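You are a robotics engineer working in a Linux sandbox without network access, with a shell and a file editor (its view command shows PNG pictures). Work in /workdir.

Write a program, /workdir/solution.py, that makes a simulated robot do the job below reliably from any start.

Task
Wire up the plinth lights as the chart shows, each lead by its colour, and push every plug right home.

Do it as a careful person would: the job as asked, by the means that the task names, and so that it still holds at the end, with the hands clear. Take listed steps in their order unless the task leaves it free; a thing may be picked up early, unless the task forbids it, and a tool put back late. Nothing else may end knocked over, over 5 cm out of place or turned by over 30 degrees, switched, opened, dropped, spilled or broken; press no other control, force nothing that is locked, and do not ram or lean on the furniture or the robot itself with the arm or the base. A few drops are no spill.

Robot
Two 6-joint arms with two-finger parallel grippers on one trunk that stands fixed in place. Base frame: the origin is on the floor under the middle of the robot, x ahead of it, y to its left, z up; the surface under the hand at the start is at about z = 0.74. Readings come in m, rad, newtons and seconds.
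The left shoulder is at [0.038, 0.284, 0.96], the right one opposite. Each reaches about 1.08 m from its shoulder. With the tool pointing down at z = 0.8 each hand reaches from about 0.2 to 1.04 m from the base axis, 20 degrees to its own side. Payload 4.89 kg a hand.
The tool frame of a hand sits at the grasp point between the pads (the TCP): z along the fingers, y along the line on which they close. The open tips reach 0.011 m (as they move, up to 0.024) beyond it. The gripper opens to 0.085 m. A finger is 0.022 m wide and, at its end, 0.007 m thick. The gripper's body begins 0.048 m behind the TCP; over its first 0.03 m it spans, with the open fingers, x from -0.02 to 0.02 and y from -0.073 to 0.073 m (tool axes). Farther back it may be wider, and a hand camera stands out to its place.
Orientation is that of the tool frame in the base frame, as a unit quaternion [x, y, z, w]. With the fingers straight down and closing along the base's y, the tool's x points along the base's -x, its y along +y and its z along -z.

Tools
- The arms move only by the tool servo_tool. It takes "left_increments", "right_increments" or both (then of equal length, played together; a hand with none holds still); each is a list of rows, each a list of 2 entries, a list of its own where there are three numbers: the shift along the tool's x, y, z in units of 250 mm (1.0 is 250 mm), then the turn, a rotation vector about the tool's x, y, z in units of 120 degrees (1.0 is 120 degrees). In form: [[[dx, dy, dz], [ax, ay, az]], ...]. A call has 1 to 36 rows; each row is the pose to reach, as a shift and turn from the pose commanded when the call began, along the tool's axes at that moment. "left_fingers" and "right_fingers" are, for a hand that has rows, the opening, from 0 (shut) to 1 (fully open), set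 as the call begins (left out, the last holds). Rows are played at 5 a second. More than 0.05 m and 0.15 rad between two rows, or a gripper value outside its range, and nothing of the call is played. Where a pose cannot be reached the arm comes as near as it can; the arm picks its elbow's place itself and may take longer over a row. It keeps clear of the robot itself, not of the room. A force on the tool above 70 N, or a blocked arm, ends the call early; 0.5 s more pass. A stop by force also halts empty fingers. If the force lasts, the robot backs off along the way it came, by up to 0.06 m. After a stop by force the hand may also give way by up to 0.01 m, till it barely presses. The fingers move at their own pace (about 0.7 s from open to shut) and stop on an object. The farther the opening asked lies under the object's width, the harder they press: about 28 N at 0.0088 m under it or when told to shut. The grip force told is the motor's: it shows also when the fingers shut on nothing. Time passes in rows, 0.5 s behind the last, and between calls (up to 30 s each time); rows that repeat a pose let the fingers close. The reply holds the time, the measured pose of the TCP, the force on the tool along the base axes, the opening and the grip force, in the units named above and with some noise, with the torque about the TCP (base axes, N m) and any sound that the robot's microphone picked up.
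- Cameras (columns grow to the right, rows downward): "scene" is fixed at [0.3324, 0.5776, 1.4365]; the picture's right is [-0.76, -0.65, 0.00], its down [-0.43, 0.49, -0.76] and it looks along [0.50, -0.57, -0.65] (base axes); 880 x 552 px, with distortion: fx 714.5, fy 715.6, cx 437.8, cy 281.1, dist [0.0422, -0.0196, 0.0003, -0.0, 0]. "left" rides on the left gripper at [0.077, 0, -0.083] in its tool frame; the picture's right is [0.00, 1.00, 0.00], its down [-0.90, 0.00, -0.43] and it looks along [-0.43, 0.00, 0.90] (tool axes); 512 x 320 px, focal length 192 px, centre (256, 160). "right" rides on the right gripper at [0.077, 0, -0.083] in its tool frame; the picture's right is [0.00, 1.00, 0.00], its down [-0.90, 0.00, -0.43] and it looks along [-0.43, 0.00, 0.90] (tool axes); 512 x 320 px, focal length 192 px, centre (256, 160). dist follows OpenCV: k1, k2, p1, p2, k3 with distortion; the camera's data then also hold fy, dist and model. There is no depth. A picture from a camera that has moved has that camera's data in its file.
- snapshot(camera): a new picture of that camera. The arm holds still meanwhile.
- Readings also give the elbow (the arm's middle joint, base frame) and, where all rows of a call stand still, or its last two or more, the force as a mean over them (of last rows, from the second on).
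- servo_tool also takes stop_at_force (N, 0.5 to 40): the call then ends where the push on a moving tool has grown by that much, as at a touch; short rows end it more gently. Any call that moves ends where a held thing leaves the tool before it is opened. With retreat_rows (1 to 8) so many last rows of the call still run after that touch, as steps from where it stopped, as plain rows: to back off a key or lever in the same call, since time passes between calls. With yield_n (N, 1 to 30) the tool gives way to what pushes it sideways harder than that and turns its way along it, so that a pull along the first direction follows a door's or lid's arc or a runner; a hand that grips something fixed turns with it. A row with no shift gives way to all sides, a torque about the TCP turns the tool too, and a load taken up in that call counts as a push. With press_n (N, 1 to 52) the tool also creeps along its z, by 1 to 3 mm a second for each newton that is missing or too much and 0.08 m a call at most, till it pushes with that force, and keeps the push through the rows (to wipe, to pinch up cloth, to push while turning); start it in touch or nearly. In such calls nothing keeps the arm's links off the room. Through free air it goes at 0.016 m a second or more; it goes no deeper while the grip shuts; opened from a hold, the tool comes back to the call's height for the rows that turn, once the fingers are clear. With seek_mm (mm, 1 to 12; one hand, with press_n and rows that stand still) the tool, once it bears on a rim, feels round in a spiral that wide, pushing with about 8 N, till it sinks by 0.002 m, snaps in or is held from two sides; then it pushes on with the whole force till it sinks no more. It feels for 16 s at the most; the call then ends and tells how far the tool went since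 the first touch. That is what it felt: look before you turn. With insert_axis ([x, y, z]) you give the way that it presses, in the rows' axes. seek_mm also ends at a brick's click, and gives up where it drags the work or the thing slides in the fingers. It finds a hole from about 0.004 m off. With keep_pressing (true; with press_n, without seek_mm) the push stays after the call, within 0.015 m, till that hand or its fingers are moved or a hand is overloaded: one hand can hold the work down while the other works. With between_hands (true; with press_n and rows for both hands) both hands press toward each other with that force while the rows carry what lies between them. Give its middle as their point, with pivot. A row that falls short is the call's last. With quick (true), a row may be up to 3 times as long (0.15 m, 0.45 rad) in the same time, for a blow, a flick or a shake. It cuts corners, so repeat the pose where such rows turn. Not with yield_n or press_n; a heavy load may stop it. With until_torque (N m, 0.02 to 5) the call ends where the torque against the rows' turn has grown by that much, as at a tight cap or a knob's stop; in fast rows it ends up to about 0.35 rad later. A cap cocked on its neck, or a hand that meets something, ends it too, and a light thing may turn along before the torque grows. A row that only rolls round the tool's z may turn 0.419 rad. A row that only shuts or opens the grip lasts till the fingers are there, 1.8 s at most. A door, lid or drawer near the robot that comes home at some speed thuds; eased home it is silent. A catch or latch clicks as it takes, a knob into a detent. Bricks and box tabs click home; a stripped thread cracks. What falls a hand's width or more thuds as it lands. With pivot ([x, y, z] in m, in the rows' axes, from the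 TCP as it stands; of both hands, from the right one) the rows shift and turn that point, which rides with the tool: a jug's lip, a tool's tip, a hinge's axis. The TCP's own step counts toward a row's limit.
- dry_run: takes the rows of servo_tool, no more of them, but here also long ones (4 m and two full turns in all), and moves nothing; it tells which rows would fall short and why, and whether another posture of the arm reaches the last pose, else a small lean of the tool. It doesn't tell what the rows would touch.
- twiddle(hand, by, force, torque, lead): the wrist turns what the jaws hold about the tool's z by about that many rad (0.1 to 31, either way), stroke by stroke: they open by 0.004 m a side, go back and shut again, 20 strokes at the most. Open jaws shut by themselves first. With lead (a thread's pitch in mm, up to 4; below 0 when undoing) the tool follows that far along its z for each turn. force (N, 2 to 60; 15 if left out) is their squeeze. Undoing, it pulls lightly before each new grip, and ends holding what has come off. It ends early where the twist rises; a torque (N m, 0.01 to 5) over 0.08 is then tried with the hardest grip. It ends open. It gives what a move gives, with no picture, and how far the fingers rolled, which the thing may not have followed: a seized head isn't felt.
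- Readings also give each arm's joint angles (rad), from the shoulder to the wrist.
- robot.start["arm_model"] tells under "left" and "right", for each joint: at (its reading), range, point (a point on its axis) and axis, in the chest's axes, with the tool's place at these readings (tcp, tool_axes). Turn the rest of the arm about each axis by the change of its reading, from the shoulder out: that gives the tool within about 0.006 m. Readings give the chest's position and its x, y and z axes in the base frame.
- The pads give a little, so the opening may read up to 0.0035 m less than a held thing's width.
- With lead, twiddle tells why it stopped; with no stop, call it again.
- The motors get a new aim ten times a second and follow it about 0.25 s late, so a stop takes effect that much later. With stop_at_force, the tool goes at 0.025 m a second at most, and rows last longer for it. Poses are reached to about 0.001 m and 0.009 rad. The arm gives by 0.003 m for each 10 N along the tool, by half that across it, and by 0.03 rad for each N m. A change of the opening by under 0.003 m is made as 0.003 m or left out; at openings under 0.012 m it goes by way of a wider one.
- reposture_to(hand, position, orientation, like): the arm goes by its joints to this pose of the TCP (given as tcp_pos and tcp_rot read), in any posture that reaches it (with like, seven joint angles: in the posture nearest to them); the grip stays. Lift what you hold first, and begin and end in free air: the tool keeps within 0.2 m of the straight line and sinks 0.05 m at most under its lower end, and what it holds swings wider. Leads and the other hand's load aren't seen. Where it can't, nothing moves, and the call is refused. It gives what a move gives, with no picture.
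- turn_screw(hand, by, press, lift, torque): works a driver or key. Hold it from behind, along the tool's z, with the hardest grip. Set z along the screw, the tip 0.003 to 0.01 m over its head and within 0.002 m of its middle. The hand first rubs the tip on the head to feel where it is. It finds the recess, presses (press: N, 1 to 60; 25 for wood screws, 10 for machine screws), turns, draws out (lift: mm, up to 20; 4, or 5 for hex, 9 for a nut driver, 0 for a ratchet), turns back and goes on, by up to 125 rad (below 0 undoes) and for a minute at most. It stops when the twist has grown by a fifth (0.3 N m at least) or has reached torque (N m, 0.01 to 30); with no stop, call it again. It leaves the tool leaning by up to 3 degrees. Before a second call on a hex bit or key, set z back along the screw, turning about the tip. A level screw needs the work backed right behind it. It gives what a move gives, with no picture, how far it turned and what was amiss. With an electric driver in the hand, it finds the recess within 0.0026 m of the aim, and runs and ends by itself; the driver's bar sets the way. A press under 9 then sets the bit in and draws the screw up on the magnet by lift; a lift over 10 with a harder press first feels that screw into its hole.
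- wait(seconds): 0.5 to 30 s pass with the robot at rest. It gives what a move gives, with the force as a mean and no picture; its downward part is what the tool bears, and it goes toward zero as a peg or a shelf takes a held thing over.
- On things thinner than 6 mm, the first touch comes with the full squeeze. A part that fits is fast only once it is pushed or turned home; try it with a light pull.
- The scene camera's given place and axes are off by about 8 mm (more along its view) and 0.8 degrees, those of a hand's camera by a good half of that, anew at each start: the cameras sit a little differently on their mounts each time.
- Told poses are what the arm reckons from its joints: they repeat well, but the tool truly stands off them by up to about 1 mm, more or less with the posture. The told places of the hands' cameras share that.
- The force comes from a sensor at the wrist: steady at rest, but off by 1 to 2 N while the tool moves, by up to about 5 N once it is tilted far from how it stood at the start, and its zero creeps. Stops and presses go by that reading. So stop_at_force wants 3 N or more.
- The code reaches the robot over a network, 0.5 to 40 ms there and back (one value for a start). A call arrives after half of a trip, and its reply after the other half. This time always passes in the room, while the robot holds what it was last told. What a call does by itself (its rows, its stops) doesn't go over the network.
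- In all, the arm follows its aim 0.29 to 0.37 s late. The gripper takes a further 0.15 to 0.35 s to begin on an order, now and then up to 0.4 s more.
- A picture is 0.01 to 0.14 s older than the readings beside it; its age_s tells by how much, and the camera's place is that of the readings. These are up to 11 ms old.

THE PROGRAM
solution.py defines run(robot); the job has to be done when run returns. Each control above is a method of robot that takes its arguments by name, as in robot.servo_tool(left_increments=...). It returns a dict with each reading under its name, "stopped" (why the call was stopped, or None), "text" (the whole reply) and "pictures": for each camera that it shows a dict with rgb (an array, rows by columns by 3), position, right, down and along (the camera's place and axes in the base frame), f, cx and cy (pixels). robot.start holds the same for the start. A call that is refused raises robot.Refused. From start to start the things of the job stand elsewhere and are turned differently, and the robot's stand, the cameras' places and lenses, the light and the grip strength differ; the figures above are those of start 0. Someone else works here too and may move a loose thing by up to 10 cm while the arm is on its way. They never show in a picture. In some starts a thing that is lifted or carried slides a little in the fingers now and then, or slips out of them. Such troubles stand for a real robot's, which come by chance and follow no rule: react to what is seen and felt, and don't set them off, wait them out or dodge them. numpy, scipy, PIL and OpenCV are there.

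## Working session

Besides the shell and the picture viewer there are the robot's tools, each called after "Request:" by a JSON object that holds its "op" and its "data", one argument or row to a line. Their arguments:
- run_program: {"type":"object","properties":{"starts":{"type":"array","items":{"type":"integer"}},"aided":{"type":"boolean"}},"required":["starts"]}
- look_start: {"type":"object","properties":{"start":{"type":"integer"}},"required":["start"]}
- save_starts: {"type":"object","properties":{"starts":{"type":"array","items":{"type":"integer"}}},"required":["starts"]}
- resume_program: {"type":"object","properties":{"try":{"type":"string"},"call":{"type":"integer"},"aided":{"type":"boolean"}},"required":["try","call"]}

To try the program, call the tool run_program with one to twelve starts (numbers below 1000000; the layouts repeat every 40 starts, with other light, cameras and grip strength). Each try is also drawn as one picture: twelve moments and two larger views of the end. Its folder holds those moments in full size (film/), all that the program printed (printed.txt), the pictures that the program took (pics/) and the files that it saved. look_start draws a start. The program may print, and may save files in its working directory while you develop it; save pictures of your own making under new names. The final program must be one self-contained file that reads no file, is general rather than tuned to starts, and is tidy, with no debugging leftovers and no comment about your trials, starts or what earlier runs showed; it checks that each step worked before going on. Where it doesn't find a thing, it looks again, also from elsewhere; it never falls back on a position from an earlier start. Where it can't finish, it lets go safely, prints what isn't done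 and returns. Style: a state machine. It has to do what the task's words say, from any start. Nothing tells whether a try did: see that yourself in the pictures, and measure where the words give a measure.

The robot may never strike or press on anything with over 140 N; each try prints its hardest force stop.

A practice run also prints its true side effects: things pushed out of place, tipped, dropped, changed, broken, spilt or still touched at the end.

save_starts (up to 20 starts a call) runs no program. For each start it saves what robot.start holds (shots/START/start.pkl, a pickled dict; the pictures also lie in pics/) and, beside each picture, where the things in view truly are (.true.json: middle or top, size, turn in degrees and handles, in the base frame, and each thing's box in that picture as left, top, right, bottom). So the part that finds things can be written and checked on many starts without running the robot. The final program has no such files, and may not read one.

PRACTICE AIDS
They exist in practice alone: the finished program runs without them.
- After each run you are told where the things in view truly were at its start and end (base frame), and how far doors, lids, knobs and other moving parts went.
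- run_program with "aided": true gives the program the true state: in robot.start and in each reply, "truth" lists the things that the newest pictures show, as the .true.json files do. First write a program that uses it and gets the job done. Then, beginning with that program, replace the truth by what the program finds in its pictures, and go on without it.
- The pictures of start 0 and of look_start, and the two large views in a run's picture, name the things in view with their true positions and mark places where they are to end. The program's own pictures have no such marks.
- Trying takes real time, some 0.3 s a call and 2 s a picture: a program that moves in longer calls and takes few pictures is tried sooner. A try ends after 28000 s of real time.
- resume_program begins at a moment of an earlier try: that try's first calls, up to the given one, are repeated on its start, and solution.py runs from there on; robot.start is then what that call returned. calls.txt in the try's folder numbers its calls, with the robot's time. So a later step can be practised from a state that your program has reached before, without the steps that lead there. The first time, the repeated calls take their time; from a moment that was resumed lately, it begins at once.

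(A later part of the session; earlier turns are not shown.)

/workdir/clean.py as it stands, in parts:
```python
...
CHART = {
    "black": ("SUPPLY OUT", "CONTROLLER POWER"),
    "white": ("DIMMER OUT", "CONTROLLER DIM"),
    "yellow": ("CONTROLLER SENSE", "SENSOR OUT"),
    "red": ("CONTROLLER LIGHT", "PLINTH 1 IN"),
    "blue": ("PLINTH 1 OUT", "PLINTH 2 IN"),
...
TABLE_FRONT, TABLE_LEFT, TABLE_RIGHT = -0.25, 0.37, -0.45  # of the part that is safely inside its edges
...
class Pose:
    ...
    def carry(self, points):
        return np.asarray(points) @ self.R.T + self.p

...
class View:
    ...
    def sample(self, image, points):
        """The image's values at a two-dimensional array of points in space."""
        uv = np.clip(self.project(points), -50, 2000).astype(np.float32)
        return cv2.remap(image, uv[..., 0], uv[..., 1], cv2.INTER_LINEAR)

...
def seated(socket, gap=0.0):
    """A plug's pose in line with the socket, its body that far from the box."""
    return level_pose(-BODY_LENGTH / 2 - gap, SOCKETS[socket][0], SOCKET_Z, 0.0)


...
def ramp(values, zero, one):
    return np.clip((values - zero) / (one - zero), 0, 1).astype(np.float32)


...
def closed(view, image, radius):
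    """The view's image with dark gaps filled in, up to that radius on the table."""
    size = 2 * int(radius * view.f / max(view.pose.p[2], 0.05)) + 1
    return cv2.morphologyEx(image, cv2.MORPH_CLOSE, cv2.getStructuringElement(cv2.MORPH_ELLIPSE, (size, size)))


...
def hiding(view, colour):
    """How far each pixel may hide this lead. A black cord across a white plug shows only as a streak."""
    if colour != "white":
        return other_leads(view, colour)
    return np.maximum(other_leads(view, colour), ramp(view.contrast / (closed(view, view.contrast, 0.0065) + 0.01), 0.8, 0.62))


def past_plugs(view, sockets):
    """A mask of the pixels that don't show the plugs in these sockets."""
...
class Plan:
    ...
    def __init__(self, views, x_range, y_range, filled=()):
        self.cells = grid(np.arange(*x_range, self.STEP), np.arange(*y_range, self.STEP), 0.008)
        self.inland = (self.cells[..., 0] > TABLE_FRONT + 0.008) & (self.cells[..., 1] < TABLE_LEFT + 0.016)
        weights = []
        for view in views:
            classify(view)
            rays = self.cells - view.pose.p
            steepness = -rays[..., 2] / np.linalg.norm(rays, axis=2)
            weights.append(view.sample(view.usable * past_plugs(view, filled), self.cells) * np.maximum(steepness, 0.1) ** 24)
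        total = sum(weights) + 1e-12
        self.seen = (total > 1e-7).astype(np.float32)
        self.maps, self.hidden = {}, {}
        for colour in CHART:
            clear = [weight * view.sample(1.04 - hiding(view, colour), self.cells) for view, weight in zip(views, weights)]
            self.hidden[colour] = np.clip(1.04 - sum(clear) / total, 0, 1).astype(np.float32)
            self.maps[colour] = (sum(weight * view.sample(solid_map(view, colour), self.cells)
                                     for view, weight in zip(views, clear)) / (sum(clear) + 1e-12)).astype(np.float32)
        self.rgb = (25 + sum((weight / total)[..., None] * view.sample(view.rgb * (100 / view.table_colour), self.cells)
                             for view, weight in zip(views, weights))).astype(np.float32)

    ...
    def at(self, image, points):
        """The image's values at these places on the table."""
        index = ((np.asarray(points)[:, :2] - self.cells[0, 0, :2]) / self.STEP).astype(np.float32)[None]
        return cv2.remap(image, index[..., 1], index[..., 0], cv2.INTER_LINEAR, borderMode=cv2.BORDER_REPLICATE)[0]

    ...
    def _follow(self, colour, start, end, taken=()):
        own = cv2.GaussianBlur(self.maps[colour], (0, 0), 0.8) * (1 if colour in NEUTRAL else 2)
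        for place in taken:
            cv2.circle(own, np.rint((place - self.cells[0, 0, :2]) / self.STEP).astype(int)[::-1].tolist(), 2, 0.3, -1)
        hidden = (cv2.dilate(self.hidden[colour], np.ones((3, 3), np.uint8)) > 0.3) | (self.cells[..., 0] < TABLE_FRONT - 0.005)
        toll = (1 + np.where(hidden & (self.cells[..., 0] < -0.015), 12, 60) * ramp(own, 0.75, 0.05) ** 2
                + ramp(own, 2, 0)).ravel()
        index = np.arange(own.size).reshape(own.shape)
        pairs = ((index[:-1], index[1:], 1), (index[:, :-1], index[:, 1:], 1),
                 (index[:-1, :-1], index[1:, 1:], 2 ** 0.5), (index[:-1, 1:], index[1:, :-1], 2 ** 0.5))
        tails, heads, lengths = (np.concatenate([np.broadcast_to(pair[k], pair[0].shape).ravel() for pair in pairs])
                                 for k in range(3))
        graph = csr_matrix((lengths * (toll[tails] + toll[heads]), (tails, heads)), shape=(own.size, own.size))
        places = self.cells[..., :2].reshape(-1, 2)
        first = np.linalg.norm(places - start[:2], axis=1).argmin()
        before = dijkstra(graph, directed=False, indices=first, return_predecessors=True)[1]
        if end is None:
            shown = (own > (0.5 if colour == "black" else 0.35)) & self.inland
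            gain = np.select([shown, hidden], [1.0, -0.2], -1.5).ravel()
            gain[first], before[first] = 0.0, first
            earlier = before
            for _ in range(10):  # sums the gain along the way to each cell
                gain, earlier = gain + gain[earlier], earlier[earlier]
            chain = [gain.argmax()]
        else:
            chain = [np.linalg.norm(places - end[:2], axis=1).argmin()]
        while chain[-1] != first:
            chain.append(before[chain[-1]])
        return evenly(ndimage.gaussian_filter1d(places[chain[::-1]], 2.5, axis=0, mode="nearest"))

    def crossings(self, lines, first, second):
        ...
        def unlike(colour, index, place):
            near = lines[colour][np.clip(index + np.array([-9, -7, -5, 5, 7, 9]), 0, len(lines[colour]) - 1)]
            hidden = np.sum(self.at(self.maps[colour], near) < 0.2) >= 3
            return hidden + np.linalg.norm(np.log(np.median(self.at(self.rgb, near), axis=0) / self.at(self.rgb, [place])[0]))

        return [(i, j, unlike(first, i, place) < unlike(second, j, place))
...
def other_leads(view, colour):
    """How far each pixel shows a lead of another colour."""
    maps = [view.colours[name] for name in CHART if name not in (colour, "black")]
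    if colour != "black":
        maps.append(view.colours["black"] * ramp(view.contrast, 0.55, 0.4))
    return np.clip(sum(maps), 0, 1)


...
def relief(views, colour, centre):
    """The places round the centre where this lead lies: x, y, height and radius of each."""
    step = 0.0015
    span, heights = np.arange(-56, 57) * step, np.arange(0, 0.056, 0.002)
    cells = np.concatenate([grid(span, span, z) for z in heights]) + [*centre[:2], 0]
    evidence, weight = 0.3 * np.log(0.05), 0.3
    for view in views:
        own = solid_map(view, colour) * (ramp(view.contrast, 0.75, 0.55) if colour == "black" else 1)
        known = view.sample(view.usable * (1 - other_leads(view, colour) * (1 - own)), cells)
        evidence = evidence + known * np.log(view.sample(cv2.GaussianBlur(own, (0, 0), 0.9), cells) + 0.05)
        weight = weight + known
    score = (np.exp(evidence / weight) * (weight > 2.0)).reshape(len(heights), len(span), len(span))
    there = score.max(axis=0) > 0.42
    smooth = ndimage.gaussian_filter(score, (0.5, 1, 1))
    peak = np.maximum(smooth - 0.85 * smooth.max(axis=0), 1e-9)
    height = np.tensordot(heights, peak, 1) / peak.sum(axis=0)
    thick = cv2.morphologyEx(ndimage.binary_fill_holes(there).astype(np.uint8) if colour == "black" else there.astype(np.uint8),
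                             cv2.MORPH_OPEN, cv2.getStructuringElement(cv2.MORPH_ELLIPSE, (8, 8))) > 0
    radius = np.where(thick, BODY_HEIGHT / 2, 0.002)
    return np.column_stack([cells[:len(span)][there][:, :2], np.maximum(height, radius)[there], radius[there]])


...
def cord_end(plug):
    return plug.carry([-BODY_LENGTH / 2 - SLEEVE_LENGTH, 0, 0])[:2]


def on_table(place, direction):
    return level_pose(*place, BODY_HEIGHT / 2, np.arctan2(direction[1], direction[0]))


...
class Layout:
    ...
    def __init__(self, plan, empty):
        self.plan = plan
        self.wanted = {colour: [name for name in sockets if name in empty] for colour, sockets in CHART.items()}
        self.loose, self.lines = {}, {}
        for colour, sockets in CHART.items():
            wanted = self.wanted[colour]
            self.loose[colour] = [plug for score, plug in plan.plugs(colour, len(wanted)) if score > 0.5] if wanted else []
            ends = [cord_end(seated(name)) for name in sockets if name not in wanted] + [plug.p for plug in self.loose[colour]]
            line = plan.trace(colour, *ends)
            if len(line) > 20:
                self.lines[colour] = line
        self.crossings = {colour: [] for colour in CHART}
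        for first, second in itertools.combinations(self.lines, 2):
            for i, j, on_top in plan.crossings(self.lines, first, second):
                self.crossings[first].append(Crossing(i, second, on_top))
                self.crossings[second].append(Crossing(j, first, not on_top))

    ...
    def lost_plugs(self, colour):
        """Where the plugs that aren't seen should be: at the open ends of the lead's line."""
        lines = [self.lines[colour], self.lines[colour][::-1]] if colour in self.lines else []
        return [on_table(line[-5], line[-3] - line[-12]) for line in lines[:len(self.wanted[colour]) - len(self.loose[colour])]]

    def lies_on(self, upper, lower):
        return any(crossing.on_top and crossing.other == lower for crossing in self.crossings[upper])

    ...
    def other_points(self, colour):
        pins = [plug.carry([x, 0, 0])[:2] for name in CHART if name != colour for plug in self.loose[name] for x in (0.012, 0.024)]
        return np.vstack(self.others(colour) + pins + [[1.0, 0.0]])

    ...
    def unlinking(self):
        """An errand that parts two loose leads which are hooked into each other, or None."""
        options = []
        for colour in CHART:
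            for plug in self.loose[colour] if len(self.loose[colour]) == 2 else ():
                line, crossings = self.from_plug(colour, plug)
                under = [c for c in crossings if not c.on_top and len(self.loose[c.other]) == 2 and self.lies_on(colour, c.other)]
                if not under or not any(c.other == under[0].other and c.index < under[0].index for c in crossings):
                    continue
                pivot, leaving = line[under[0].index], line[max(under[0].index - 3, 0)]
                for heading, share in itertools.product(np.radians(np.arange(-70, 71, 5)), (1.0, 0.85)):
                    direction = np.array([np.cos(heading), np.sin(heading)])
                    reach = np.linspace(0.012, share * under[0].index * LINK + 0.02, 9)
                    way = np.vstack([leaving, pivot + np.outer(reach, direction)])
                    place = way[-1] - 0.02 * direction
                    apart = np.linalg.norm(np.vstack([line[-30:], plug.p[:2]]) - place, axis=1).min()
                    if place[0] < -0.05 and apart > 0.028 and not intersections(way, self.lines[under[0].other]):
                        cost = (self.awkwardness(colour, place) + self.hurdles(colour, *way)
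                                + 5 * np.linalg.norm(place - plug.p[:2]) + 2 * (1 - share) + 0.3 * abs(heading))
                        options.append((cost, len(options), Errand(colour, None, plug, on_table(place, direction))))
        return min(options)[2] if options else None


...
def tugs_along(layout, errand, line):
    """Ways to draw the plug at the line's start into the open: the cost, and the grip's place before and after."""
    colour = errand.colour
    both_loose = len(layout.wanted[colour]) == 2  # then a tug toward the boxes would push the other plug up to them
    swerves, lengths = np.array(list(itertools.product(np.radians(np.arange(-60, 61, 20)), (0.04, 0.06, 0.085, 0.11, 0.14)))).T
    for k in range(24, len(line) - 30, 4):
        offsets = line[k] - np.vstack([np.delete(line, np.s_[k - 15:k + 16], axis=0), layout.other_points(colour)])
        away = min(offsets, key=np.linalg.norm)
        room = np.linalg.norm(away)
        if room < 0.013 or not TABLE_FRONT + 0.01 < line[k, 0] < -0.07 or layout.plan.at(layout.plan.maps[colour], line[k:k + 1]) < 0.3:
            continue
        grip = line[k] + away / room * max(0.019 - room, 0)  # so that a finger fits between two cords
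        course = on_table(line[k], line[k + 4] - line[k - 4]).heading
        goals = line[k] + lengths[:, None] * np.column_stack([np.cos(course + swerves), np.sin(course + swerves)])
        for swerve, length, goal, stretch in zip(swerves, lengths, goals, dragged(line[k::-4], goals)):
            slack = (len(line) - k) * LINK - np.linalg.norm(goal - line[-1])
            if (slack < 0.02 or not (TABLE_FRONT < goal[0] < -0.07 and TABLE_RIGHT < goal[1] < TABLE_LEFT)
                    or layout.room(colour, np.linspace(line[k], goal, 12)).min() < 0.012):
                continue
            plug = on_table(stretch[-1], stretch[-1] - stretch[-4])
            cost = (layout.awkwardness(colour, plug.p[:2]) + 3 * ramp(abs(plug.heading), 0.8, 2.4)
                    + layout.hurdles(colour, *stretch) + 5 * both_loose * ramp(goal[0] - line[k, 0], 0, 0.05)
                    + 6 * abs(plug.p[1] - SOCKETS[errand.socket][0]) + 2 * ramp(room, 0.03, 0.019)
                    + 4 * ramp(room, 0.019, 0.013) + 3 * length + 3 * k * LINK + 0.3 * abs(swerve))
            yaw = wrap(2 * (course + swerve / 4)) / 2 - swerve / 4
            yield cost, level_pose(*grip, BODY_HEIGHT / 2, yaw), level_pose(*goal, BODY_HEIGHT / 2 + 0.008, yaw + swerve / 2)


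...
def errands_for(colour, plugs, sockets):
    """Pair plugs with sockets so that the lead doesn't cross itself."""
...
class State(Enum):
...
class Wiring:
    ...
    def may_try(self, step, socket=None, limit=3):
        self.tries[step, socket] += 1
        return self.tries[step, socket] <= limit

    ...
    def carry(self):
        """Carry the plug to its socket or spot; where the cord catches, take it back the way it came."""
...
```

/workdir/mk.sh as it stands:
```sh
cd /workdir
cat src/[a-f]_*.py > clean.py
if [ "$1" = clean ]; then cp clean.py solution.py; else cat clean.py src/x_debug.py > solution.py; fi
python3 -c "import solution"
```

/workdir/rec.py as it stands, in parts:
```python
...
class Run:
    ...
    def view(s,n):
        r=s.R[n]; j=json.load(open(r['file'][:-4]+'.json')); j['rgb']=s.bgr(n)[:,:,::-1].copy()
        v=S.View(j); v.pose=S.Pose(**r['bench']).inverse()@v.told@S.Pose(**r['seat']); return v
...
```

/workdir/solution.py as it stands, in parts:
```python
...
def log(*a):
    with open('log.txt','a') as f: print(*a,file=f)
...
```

```bash
cd /workdir && sed -n 1260,1660p clean.py
```

```text
    def may_try(self, step, socket=None, limit=3):
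        self.tries[step, socket] += 1
        return self.tries[step, socket] <= limit

    # ------------------------------------------------------------ looking round

    def find_row(self):
        """Find the row of boxes: in the first pictures, else from other places."""
        if not self.may_try(State.FIND_ROW, limit=4):
            print("The row of boxes was not found.")
            return State.FINISH
        again = self.tries[State.FIND_ROW, None] - 1
        if again:
            self.left.bench = self.right.bench = self.left.seat = self.right.seat = level_pose(0, 0, 0, 0)
            self.rig.move_all({arm: [tool_pose(0.6 + 0.03 * again, (0.3 - 0.03 * again) * arm.side, TABLE_Z + 0.3, 0, 0.1)]
                               for arm in (self.left, self.right)}, rest=3)
        quality, rough = locate_row([self.rig.look(arm) if again else View(self.rig.robot.start["pictures"][arm.name])
                                     for arm in (self.left, self.right)])
        if quality < 0.45:
            return State.FIND_ROW
        self.left.bench = self.right.bench = rough
        return State.CALIBRATE

    def calibrate(self):
        """Sight the sockets from five sides with each hand's camera."""
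        views = {self.left: [], self.right: []}
        aside = 0.012 * (self.tries[State.FIND_ROW, None] - 1)
        for x, y, z, yaw, lean in ((-0.05, 0.05, 0.09, 0, 0.35), (-0.045, 0, 0.09, 0.55, 0.35), (-0.04, -0.04, 0.085, 0, 0.7),
                                   (-0.045, 0, 0.09, -0.55, 0.35), (-0.085, -0.02, 0.075, 0, 0.05)):
            self.rig.move_all({arm: [tool_pose(x, y + middle + aside, z, yaw, lean)]
                               for arm, middle in ((self.left, 0.15), (self.right, -0.22))}, rest=3)
            for arm in views:
                views[arm].append(self.rig.look(arm))
        results = {arm: calibrate(views[arm], arm.bench) for arm in views}
        if None in results.values():
            return State.FIND_ROW
        for arm, result in results.items():
            arm.bench, arm.seat = result
        return State.SURVEY

    def look_from(self, stations, x, z, lean):
        """Pictures of both hands from pairs of places along the row."""
        views = []
        for places in stations:
            self.rig.move_all({arm: [arm.within_reach(tool_pose(x, y, z, 0, lean))]
                               for arm, y in zip((self.left, self.right), places)}, opening=MAX_OPENING, rest=3)
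            views += [self.rig.look(self.left), self.rig.look(self.right)]
        return views

    def survey(self):
        """See how the leads lie; where a plug isn't found, look again from elsewhere."""
        views = []
        for ahead, aside, lower in ((0, 0, 0), (0.05, 0.06, 0.03), (-0.03, -0.06, 0.02)):
            views += self.look_from(np.array([(0.07, -0.35), (0.27, -0.14)]) + aside, ahead - 0.1, 0.21 - lower, -0.1)
            self.layout = Layout(Plan(views, (-0.3, 0.0), (-0.5, 0.4), self.filled), self.empty)
            if not self.layout.missing():
                break
        return State.CHOOSE

    # ------------------------------------------------------------ choosing what to do next

    def choose(self):
        """Take the plug that is best done first, after making way for it where that is needed."""
        layout = self.layout
        if self.pick_aside(layout.unlinking()):
            return State.INSPECT
        for colour in layout.missing():
            for plug in layout.lost_plugs(colour):
                self.errand, = errands_for(colour, [plug], layout.wanted[colour])
                if self.pick_tug():
                    return State.TUG
        errands = [errand for colour in CHART
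                   for errand in errands_for(colour, layout.loose[colour] + layout.lost_plugs(colour), layout.wanted[colour])]
        costs = [cost + 0.4 * self.tries[State.INSPECT, errand.socket] ** 2
                 for errand, cost in zip(errands, rank_errands(layout, errands))]
        for k in np.argsort(costs):
            self.errand = errand = errands[k]
            hindered = self.misses[errand.socket] >= 2 or layout.too_short(errand) or not self.pick_arm()
            if hindered and self.pick_tug():
                return State.TUG
            if self.misses[errand.socket] >= 4 and self.pick_blocker():
                return State.REGRIP
            if self.pick_aside(layout.clearing(errand, errands)):
                return State.INSPECT
            self.errand = errand
            if self.pick_arm() and self.may_try(State.INSPECT, errand.socket, limit=8):
                return State.INSPECT
        self.given_up = set(self.empty)
        return State.VERIFY

    def pick_aside(self, errand):
        """Take on an errand that only moves a plug out of the way, if there is one."""
        self.errand = errand
        return errand is not None and self.may_try(State.PUT_DOWN, errand.colour) and self.pick_arm()

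    def pick_blocker(self):
        """Find the seated plug that stands over the errand's plug, to draw it out again."""
        place = self.errand.plug.p[:2]
        socket = min(self.filled, key=lambda name: np.linalg.norm(cord_end(seated(name)) - place), default=None)
        if socket and np.linalg.norm(cord_end(seated(socket)) - place) < 0.05 and self.may_try(State.PULL_OUT, socket, limit=2):
            self.misses[self.errand.socket] = 0
            self.in_the_way.add(socket)
        return bool(self.in_the_way)

    def arms_for(self, y):
        """Both arms, the one on the side of this place first."""
        return sorted(self.rig.arms.values(), key=lambda arm: -arm.side * (y + arm.bench.p[1]))

    def pick_arm(self):
        """Give the errand the arm and the least lean that reach both of its ends."""
        errand = self.errand
        goal = errand.spot or seated(errand.socket, -0.01)
        for lean, arm in itertools.product(LEANS, self.arms_for((errand.plug.p[1] + goal.p[1]) / 2)):
            grasp = tips_pose(errand.plug, lean)
            if (arm.reaches(grasp.shifted([0.005, 0, 0]), tips_pose(goal, lean))
                    and clears_boxes(grasp.shifted([0.002, 0, 0]), 0.022)):
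                errand.arm, errand.lean = arm, lean
                return True
        return False

    def pick_tug(self):
        """Give the errand a way to draw its plug out by the cord."""
        errand = self.errand
        if not self.may_try(State.TUG, errand.socket, limit=7):
            return False
        for places in plan_tugs(self.layout, errand, self.vain_grips[errand.colour]):
            for lean, arm in itertools.product((0.0, 0.15), self.arms_for(places[0].p[1])):
                poses = [tips_pose(place, lean, 0.002, height=0.0005) for place in places]
                if arm.reaches(*poses) and all(clears_boxes(pose, LOOSE_OPENING) for pose in poses):
                    errand.arm, errand.tug = arm, poses
                    return True
        return False

    # ------------------------------------------------------------ taking a plug up

    def hover(self, pose, **options):
        """Bring the errand's arm to the pose, with the other one out of the way."""
        other = self.rig.other(self.errand.arm)
        self.rig.move_all({self.errand.arm: [pose], other: [tool_pose(-0.15, 0.45 * other.side, 0.25)]}, rest=3, **options)

    def descend(self, poses, opening):
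        """Go down to the first pose and on through the others. Returns whether the way was free."""
        rig, arm = self.rig, self.errand.arm
        rig.move(arm, poses[0].at_height(TRAVEL_Z - 0.01), poses[0].at_height(poses[0].p[2] + 0.05), opening=opening, rest=3)
        rig.move(arm, *poses, step=0.004, stop_at_force=6)
        distance, angle = arm.pose.gap(poses[-1])
        return distance < 0.004 and angle < 0.08

    def shut(self, width):
        """Shut the fingers, unless something wider than this lies between them."""
        rig, arm = self.rig, self.errand.arm
        rig.move(arm, arm.target, opening=width + 0.002, rest=3)
        if arm.squeeze > 3 and arm.opening > width + 0.0012:
            return False
        rig.move(arm, arm.target, opening=0.0, rest=4)
        return True

    def strained(self):
        """A cord has been pulled taut: the plugs nearby have to be tried again."""
        near = {socket for socket in self.filled if abs(SOCKETS[socket][0] - self.errand.arm.pose.p[1]) < 0.28}
        self.suspect |= near
        self.pressed -= near

    def tug(self):
        """Draw a plug that can't be got at into the open, by its cord."""
        errand, rig = self.errand, self.rig
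        arm, (first, last) = errand.arm, errand.tug
        self.hover(first.at_height(TRAVEL_Z), opening=0.018)
        if not (self.descend([first], 0.018) and self.shut(0.005) and arm.opening > 0.0008):
            self.vain_grips[errand.colour].append(first.p)
        elif rig.move(arm, arm.target.at_height(last.p[2]), last, step=0.004, stop_at_force=5):
            self.vain_grips[errand.colour].append(first.p)
            self.strained()
        else:
            self.misses[errand.socket] = 0
        return State.RELEASE

    def inspect(self):
        """Look at the plug from close by, and find a way for the fingers to it."""
        errand = self.errand
        arm, (x, y, _) = errand.arm, errand.plug.p
        self.misses[errand.socket] += 1
        views = []
        for ahead, aside, lean in ((0.02, 0.06 * arm.side, 0.25), (0.02, -0.06 * arm.side, 0.25), (0.06, 0.0, 0.0)):
            self.hover(arm.within_reach(tool_pose(x + ahead, y + aside, TRAVEL_Z + 0.01 * (x > -0.08), 0, lean)))
            views.append(self.rig.look(arm))
        found = Plan(views, (x - 0.05, min(x + 0.05, 0)), (y - 0.05, y + 0.05), self.filled).plugs(errand.colour, 2)
        found = [plug for score, plug in found if score > 0.4 and np.linalg.norm(plug.p - errand.plug.p) < 0.03]
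        if not found:
            return State.SURVEY
        errand.plug, _ = fit_plug(views, errand.colour, found[0])
        self.rig.move(arm, tips_pose(errand.plug, errand.lean, height=0.07), rest=3)
        views.append(self.rig.look(arm))
        classify(views[-1])
        _, misfit = fit_plug(views[-1:], errand.colour, errand.plug)
        if misfit > 0.35 and self.tries[State.INSPECT, errand.socket] < 2:
            return State.RELEASE
        errand.plug, _ = fit_plug(views, errand.colour, errand.plug)
        obstacles = obstacles_near(views, errand.colour, errand.plug)
        errand.approach = plan_approach(arm, errand.colour, errand.plug, errand.lean, obstacles, self.filled)
        if errand.approach is None or errand.approach.cost > 6 and self.tries[State.INSPECT, errand.socket] < 2:
            self.misses[errand.socket] += 1
            return State.RELEASE
        return State.GRASP

    def holding(self):
        return abs(self.errand.arm.opening - BODY_WIDTH[self.errand.colour] + 0.0002) < 0.0008

    def take_hold(self, plug):
        """Grip the plug that lies at this pose between the fingers, and note how it sits in the hand."""
        errand = self.errand
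        if not (self.shut(BODY_WIDTH[errand.colour]) and self.holding()):
            return False
        errand.held = Pose((errand.arm.pose.inverse() @ plug).p * [1, 0, 1], tool_axes(0, errand.lean).T)
        self.rig.snapped = False
        return True

    def grasp(self):
        """Go down round the plug and grip it."""
        approach = self.errand.approach
        gripped = self.descend(approach.poses, approach.opening) and self.take_hold(self.errand.plug)
        return State.CARRY if gripped else State.RELEASE

    def move_plug(self, *poses, **options):
        """Move the held plug through these poses. Returns why it stopped early, or None."""
        return self.rig.move(self.errand.arm, *(pose @ self.errand.held.inverse() for pose in poses), **options)

    @property
    def plug(self):
        return self.errand.arm.pose @ self.errand.held

    def carry(self):
        """Carry the plug to its socket or spot; where the cord catches, take it back the way it came."""
        errand = self.errand
        start = self.plug @ level_pose(-errand.approach.back_out, 0, 0.002, 0)
        height = SKIM_Z if errand.spot and not self.layout.hurdles(errand.colour, start.p, errand.spot.p) else CARRY_Z
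        lifted = Pose(np.array([min(start.p[0], -0.06), start.p[1], height]), start.R)
        goal = (errand.spot or seated(errand.socket, 0.046)).at_height(height)
        caught = self.move_plug(start, start.at_height(SKIM_Z), lifted, goal, step=0.005, stop_at_force=6)
        if not self.holding():
            return State.RELEASE
        if caught:
            self.strained()
            self.misses[errand.socket] += 1
            self.move_plug(*([lifted] if self.plug.p[2] > height - 0.005 else []), start, step=0.005, stop_at_force=6)
            return State.RELEASE
        self.misses[errand.socket] = 0
        return State.PUT_DOWN if errand.spot else State.ENTER

    def put_down(self):
        """Lay the held plug on a free spot of the table."""
        errand = self.errand
        spot = errand.spot or self.layout.free_spot(errand.colour, SOCKETS[errand.socket][0])
        away = self.plug.shifted([min(-0.06 - self.plug.p[0], 0), 0, 0])
        self.move_plug(away, spot.at_height(away.p[2] if errand.spot else CARRY_Z), spot, step=0.005, stop_at_force=4)
        return State.RELEASE

    # ------------------------------------------------------------ plugging it in

    def depth(self):
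        """How far the held plug's pin is inside the box."""
        return self.plug.carry([BODY_LENGTH / 2 + PIN_LENGTH[self.errand.colour], 0, 0])[0]

    def enter(self):
        """Touch the box above the socket to learn where the pin ends, then feel the pin into the socket."""
        errand, rig = self.errand, self.rig
        arm, pin = errand.arm, PIN_LENGTH[errand.colour]
        above = seated(errand.socket, pin + 0.01).shifted([0, 0, 0.014])
        self.move_plug(above, step=0.005, stop_at_force=6)
        touched = self.move_plug(above.shifted([0.02, 0, 0]), step=0.001, stop_at_force=3, in_touch=True)
        error = self.depth()
        rig.move(arm, arm.pose.shifted([-0.005, 0, 0]), step=0.005)
        if not self.holding():
            return State.RELEASE
        if not touched or not -0.008 < error < 0.007:
            return State.PUT_DOWN
        errand.held = errand.held.shifted(-error * errand.held.R[:, 0])
        before = seated(errand.socket, pin + 0.004).shifted([0, 0, PIN_DROOP])
        rig.settle(arm, before @ errand.held.inverse())
        self.move_plug(before.shifted([0.009, 0, 0]), step=0.001, stop_at_force=7, in_touch=True)
        if self.depth() < IN_MOUTH:
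            rig.move(arm, arm.target, in_touch=True, press_n=10, seek_mm=7, insert_axis=arm.target.R[0].tolist())
        if not self.holding():
            return State.RELEASE
        return State.PUSH if self.depth() > IN_MOUTH else State.PUT_DOWN

    def push_with(self, *forces):
        """Push the held plug straight in with one force after the other. Returns whether it snapped home."""
        errand, rig = self.errand, self.rig
        for force in forces:
            ahead = errand.arm.target.shifted([PIN_LENGTH[errand.colour] - self.depth() + 0.016, 0, 0])
            rig.move(errand.arm, ahead, step=0.001, rest=0, stop_at_force=force, in_touch=True)
            if rig.snapped:
                break
        return rig.snapped

    def push(self):
        """Push the plug in until it snaps, then take a new hold of it, square to its socket."""
        errand, rig = self.errand, self.rig
        arm, socket = errand.arm, errand.socket
        self.empty.remove(socket)
        self.pressed.discard(socket)
        if not self.push_with(22, 32, 40):
            self.unsnapped.add(socket)
        rig.move(arm, arm.pose, opening=BODY_WIDTH[errand.colour] + 0.008, rest=4)
        blocked = rig.move(arm, tips_pose(seated(socket), errand.lean, -0.005), step=0.002, stop_at_force=6)
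        if not blocked and self.take_hold(seated(socket)):
            return State.PRESS_HOME
        self.suspect.add(socket)
        return State.RELEASE

    def press_home(self):
        """Push once more: a plug that went in askew, or has been pulled, stands a little short."""
        socket = self.errand.socket
        if self.push_with(*((24, 32) if socket in self.unsnapped else (24,))):
            self.unsnapped.discard(socket)
        return State.PULL_OUT if socket in self.unsnapped else State.RELEASE

    def regrip(self):
        """Go back to a plug that is in its socket: to press it home, or to draw it out."""
        socket = min(self.unsnapped or self.in_the_way or self.suspect)
        then = State.PULL_OUT if socket in self.in_the_way else State.PRESS_HOME
        self.in_the_way.discard(socket)
        self.errand = errand = Errand(COLOUR_FOR[socket], socket, seated(socket))
        if not (self.may_try(State.REGRIP, socket, limit=6) and self.pick_arm()):
            if socket in self.unsnapped:
                self.unsnapped.remove(socket)
                self.stuck.add(socket)
            self.suspect.discard(socket)
            self.pressed.add(socket)
            return self.what_next()
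        pose = tips_pose(errand.plug, errand.lean, (-0.006, -0.003, -0.009)[(self.tries[State.REGRIP, socket] - 1) % 3])
        opening = BODY_WIDTH[errand.colour] + 0.008
        self.hover(pose.at_height(TRAVEL_Z + 0.01), opening=opening)
        if self.descend([pose], opening) and self.take_hold(errand.plug):
            self.suspect.discard(socket)
            self.pressed.add(socket)
            return then
        if errand.arm.opening < 0.009:
            self.vacate(socket)
        return State.RELEASE

    def vacate(self, socket):
        self.unsnapped.discard(socket)
        self.suspect.discard(socket)
        self.empty.add(socket)

    def pull_out(self):
        """Draw out a plug that is in the way, or won't snap home, as when a cord is caught on its pin."""
        errand, rig = self.errand, self.rig
        arm = errand.arm
        rig.move(arm, arm.pose)
        if rig.move(arm, arm.pose.shifted([-0.03, 0, 0]), step=0.001, stop_at_force=40, in_touch=True) or not self.holding():
            self.suspect.add(errand.socket)
            return State.RELEASE
        self.vacate(errand.socket)
        return State.PUT_DOWN

    def release(self):
        """Open the fingers and lift them clear."""
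        arm = self.errand.arm
        self.rig.move(arm, arm.target, opening=LOOSE_OPENING, rest=4)
        if not self.rig.lift_clear(arm, TRAVEL_Z):
            print("A cord holds the fingers.")
            return State.FINISH
        return self.what_next()

    def what_next(self):
        if self.unsnapped:
            return State.REGRIP
        return State.SURVEY if self.empty - self.given_up else State.VERIFY

    # ------------------------------------------------------------ ending

    def verify(self):
        """See that every plug still stands right home; push again where that is in doubt."""
        if not self.suspect:
            views = self.look_from(((0.275, -0.06), (0.145, -0.18), (0.065, -0.3)), 0.03, 0.13, 0.1)
            gaps = {}
            for socket in self.filled:
                view = min(views, key=lambda view: abs(view.pose.p[1] - SOCKETS[socket][0]))
                classify(view)
                plug, misfit = fit_plug([view], COLOUR_FOR[socket], seated(socket))
                gaps[socket] = seated(socket).p[0] - plug.p[0] if misfit < 0.3 else np.inf
            usual = np.clip(np.median(list(gaps.values()) + [0.0]), -0.001, 0.001)
            self.suspect = {socket for socket, gap in gaps.items() if gap > usual + 0.0011} - self.pressed
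        return State.REGRIP if self.suspect else State.FINISH

    def finish(self):
        """Leave both hands open and well above the work."""
        for arm in (self.left, self.right):
            if arm.opening < LOOSE_OPENING - 0.002:
                self.rig.move(arm, arm.target, opening=LOOSE_OPENING, rest=4)
            self.rig.lift_clear(arm, 0.2)
        return State.DONE


def run(robot):
    Wiring(robot).run()
```

```bash
cd /workdir && cat > lint.py <<'EOF'
import ast,re,sys
src=open('clean.py').read()
tree=ast.parse(src)
names=[]
for n in ast.walk(tree):
    if isinstance(n,(ast.FunctionDef,ast.ClassDef)): names.append(n.name)
    elif isinstance(n,ast.Import): names+= [a.asname or a.name for a in n.names]
    elif isinstance(n,ast.ImportFrom): names+= [a.asname or a.name for a in n.names]
    elif isinstance(n,ast.Name) and isinstance(n.ctx,ast.Store): names.append(n.id)
    elif isinstance(n,ast.Attribute) and isinstance(n.ctx,ast.Store): names.append(n.attr)
for name in sorted(set(names)):
    if len(re.findall(r'\b'+re.escape(name)+r'\b',src))<2: print('once:',name)
for f in ast.walk(tree):
    if isinstance(f,ast.FunctionDef):
        st={n.id for n in ast.walk(f) if isinstance(n,ast.Name) and isinstance(n.ctx,ast.Store)}|{a.arg for a in f.args.args}
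        ld={n.id for n in ast.walk(f) if isinstance(n,ast.Name) and isinstance(n.ctx,ast.Load)}
        u=st-ld-{'_','self'}
        if u: print('unused in',f.name,u)
L=src.split('\n')
print('long',[(i+1,len(l)) for i,l in enumerate(L) if len(l)>125])
print('triple blank',[i for i in range(len(L)-2) if L[i]==L[i+1]==L[i+2]==''])
print([l for l in L if re.search(r'open\(|pickle|debug|truth|start \d|trial ',l)])
EOF
python3 lint.py; python3 --version; tail -5 src/c_arms.py | cat -A | tail -5; head -3 src/d_grasp.py | cat -A
```

```text
once: __matmul__
once: choose
once: enter
once: find_row
once: finish
once: inspect
once: press_home
once: pull_out
once: put_down
once: regrip
once: release
once: survey
once: verify
long [(388, 127), (431, 126), (469, 128), (500, 126), (795, 128), (947, 127), (963, 128), (980, 131), (1032, 130), (1067, 127), (1072, 136), (1287, 126), (1332, 126), (1359, 128)]
triple blank [773]
['                                   for view, points, pixels in sightings] + [(trial - guess) / doubt])', '                                   0.5 * trial / doubt])']
Python 3.13.15
    def look(self, arm):$
        view = View(self.robot.snapshot(camera=arm.name)["pictures"][arm.name])$
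        view.pose = arm.bench.inverse() @ view.told @ arm.seat$
        return view$
$
$
$
# ---------------------------------------------------------------- planning a grasp$
```

```bash
cd /workdir && cp clean.py clean_pre.py && cat > wrap.py <<'EOF'
import glob
subs=[
('''    return np.maximum(other_leads(view, colour), ramp(view.contrast / (closed(view, view.contrast, 0.0065) + 0.01), 0.8, 0.62))''',
 '''    return np.maximum(other_leads(view, colour),
                      ramp(view.contrast / (closed(view, view.contrast, 0.0065) + 0.01), 0.8, 0.62))'''),
('''            weights.append(view.sample(view.usable * past_plugs(view, filled), self.cells) * np.maximum(steepness, 0.1) ** 24)''',
 '''            weights.append(view.sample(view.usable * past_plugs(view, filled), self.cells)
                           * np.maximum(steepness, 0.1) ** 24)'''),
('''        hidden = (cv2.dilate(self.hidden[colour], np.ones((3, 3), np.uint8)) > 0.3) | (self.cells[..., 0] < TABLE_FRONT - 0.005)''',
 '''        hidden = ((cv2.dilate(self.hidden[colour], np.ones((3, 3), np.uint8)) > 0.3)
                  | (self.cells[..., 0] < TABLE_FRONT - 0.005))'''),
('''            return hidden + np.linalg.norm(np.log(np.median(self.at(self.rgb, near), axis=0) / self.at(self.rgb, [place])[0]))''',
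 '''            return hidden + np.linalg.norm(np.log(np.median(self.at(self.rgb, near), axis=0)
                                                  / self.at(self.rgb, [place])[0]))'''),
('''    thick = cv2.morphologyEx(ndimage.binary_fill_holes(there).astype(np.uint8) if colour == "black" else there.astype(np.uint8),
                             cv2.MORPH_OPEN, cv2.getStructuringElement(cv2.MORPH_ELLIPSE, (8, 8))) > 0''',
 '''    solid = (ndimage.binary_fill_holes(there) if colour == "black" else there).astype(np.uint8)
    thick = cv2.morphologyEx(solid, cv2.MORPH_OPEN, cv2.getStructuringElement(cv2.MORPH_ELLIPSE, (8, 8))) > 0'''),
('''            ends = [cord_end(seated(name)) for name in sockets if name not in wanted] + [plug.p for plug in self.loose[colour]]''',
 '''            ends = ([cord_end(seated(name)) for name in sockets if name not in wanted]
                    + [plug.p for plug in self.loose[colour]])'''),
('''        return [on_table(line[-5], line[-3] - line[-12]) for line in lines[:len(self.wanted[colour]) - len(self.loose[colour])]]''',
 '''        return [on_table(line[-5], line[-3] - line[-12])
                for line in lines[:len(self.wanted[colour]) - len(self.loose[colour])]]'''),
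('''        pins = [plug.carry([x, 0, 0])[:2] for name in CHART if name != colour for plug in self.loose[name] for x in (0.012, 0.024)]''',
 '''        pins = [plug.carry([x, 0, 0])[:2] for name in CHART if name != colour
                for plug in self.loose[name] for x in (0.012, 0.024)]'''),
('''                under = [c for c in crossings if not c.on_top and len(self.loose[c.other]) == 2 and self.lies_on(colour, c.other)]''',
 '''                under = [c for c in crossings
                         if not c.on_top and len(self.loose[c.other]) == 2 and self.lies_on(colour, c.other)]'''),
('''    swerves, lengths = np.array(list(itertools.product(np.radians(np.arange(-60, 61, 20)), (0.04, 0.06, 0.085, 0.11, 0.14)))).T''',
 '''    swerves, lengths = np.array(list(itertools.product(np.radians(np.arange(-60, 61, 20)),
                                                       (0.04, 0.06, 0.085, 0.11, 0.14)))).T'''),
('''        if room < 0.013 or not TABLE_FRONT + 0.01 < line[k, 0] < -0.07 or layout.plan.at(layout.plan.maps[colour], line[k:k + 1]) < 0.3:''',
 '''        if (room < 0.013 or not TABLE_FRONT + 0.01 < line[k, 0] < -0.07
                or layout.plan.at(layout.plan.maps[colour], line[k:k + 1]) < 0.3):'''),
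('''        for x, y, z, yaw, lean in ((-0.05, 0.05, 0.09, 0, 0.35), (-0.045, 0, 0.09, 0.55, 0.35), (-0.04, -0.04, 0.085, 0, 0.7),
                                   (-0.045, 0, 0.09, -0.55, 0.35), (-0.085, -0.02, 0.075, 0, 0.05)):''',
 '''        for x, y, z, yaw, lean in ((-0.05, 0.05, 0.09, 0, 0.35), (-0.045, 0, 0.09, 0.55, 0.35),
                                   (-0.04, -0.04, 0.085, 0, 0.7), (-0.045, 0, 0.09, -0.55, 0.35),
                                   (-0.085, -0.02, 0.075, 0, 0.05)):'''),
('''                   for errand in errands_for(colour, layout.loose[colour] + layout.lost_plugs(colour), layout.wanted[colour])]''',
 '''                   for errand in errands_for(colour, layout.loose[colour] + layout.lost_plugs(colour),
                                             layout.wanted[colour])]'''),
('''        if socket and np.linalg.norm(cord_end(seated(socket)) - place) < 0.05 and self.may_try(State.PULL_OUT, socket, limit=2):''',
 '''        if (socket and np.linalg.norm(cord_end(seated(socket)) - place) < 0.05
                and self.may_try(State.PULL_OUT, socket, limit=2)):'''),
]
files=sorted(glob.glob('src/[a-f]_*.py'))
txt={f:open(f).read() for f in files}
for a,b in subs:
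    hit=[f for f in files if a in txt[f]]
    assert len(hit)==1 and txt[hit[0]].count(a)==1,a
    txt[hit[0]]=txt[hit[0]].replace(a,b)
txt['src/c_arms.py']=txt['src/c_arms.py'].rstrip('\n')+'\n\n\n'
for f in files: open(f,'w').write(txt[f])
EOF
python3 wrap.py && sh mk.sh clean && python3 lint.py | grep -v once && python3 - <<'EOF'
import ast,difflib
a=ast.unparse(ast.parse(open('/workdir/clean_pre.py').read())).split('\n')
b=ast.unparse(ast.parse(open('/workdir/solution.py').read())).split('\n')
print('\n'.join(l[:200] for l in difflib.unified_diff(a,b,n=0,lineterm='')))
EOF
cmp clean.py solution.py && md5sum solution.py && tail -3 solution.py
```

```text
long []
triple blank [777, 778]
['                                   for view, points, pixels in sightings] + [(trial - guess) / doubt])', '                                   0.5 * trial / doubt])']
--- 
+++ 
@@ -685 +685,2 @@
-    thick = cv2.morphologyEx(ndimage.binary_fill_holes(there).astype(np.uint8) if colour == 'black' else there.astype(np.uint8), cv2.MORPH_OPEN, cv2.getStructuringElement(cv2.MORPH_ELLIPSE, (8, 8))) 
+    solid = (ndimage.binary_fill_holes(there) if colour == 'black' else there).astype(np.uint8)
+    thick = cv2.morphologyEx(solid, cv2.MORPH_OPEN, cv2.getStructuringElement(cv2.MORPH_ELLIPSE, (8, 8))) > 0
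4d6e2aabd60f5c5da6d58e6cee6ae94c  solution.py

def run(robot):
    Wiring(robot).run()
```

```bash
cd /workdir && python3 - <<'EOF'
p='src/c_arms.py'
s=open(p).read().rstrip('\n')+'\n'
open(p,'w').write(s)
EOF
head -4 src/d_grasp.py | cat -A; sh mk.sh clean; python3 lint.py | grep -v once; sed -n 772,782p solution.py; md5sum solution.py
```

```text
$
$
# ---------------------------------------------------------------- planning a grasp$
$
long []
triple blank []
['                                   for view, points, pixels in sightings] + [(trial - guess) / doubt])', '                                   0.5 * trial / doubt])']
        return False

    def look(self, arm):
        view = View(self.robot.snapshot(camera=arm.name)["pictures"][arm.name])
        view.pose = arm.bench.inverse() @ view.told @ arm.seat
        return view


# ---------------------------------------------------------------- planning a grasp

def relief(views, colour, centre):
0c091b84e4397764ed94b5503c1d8f9a  solution.py
```

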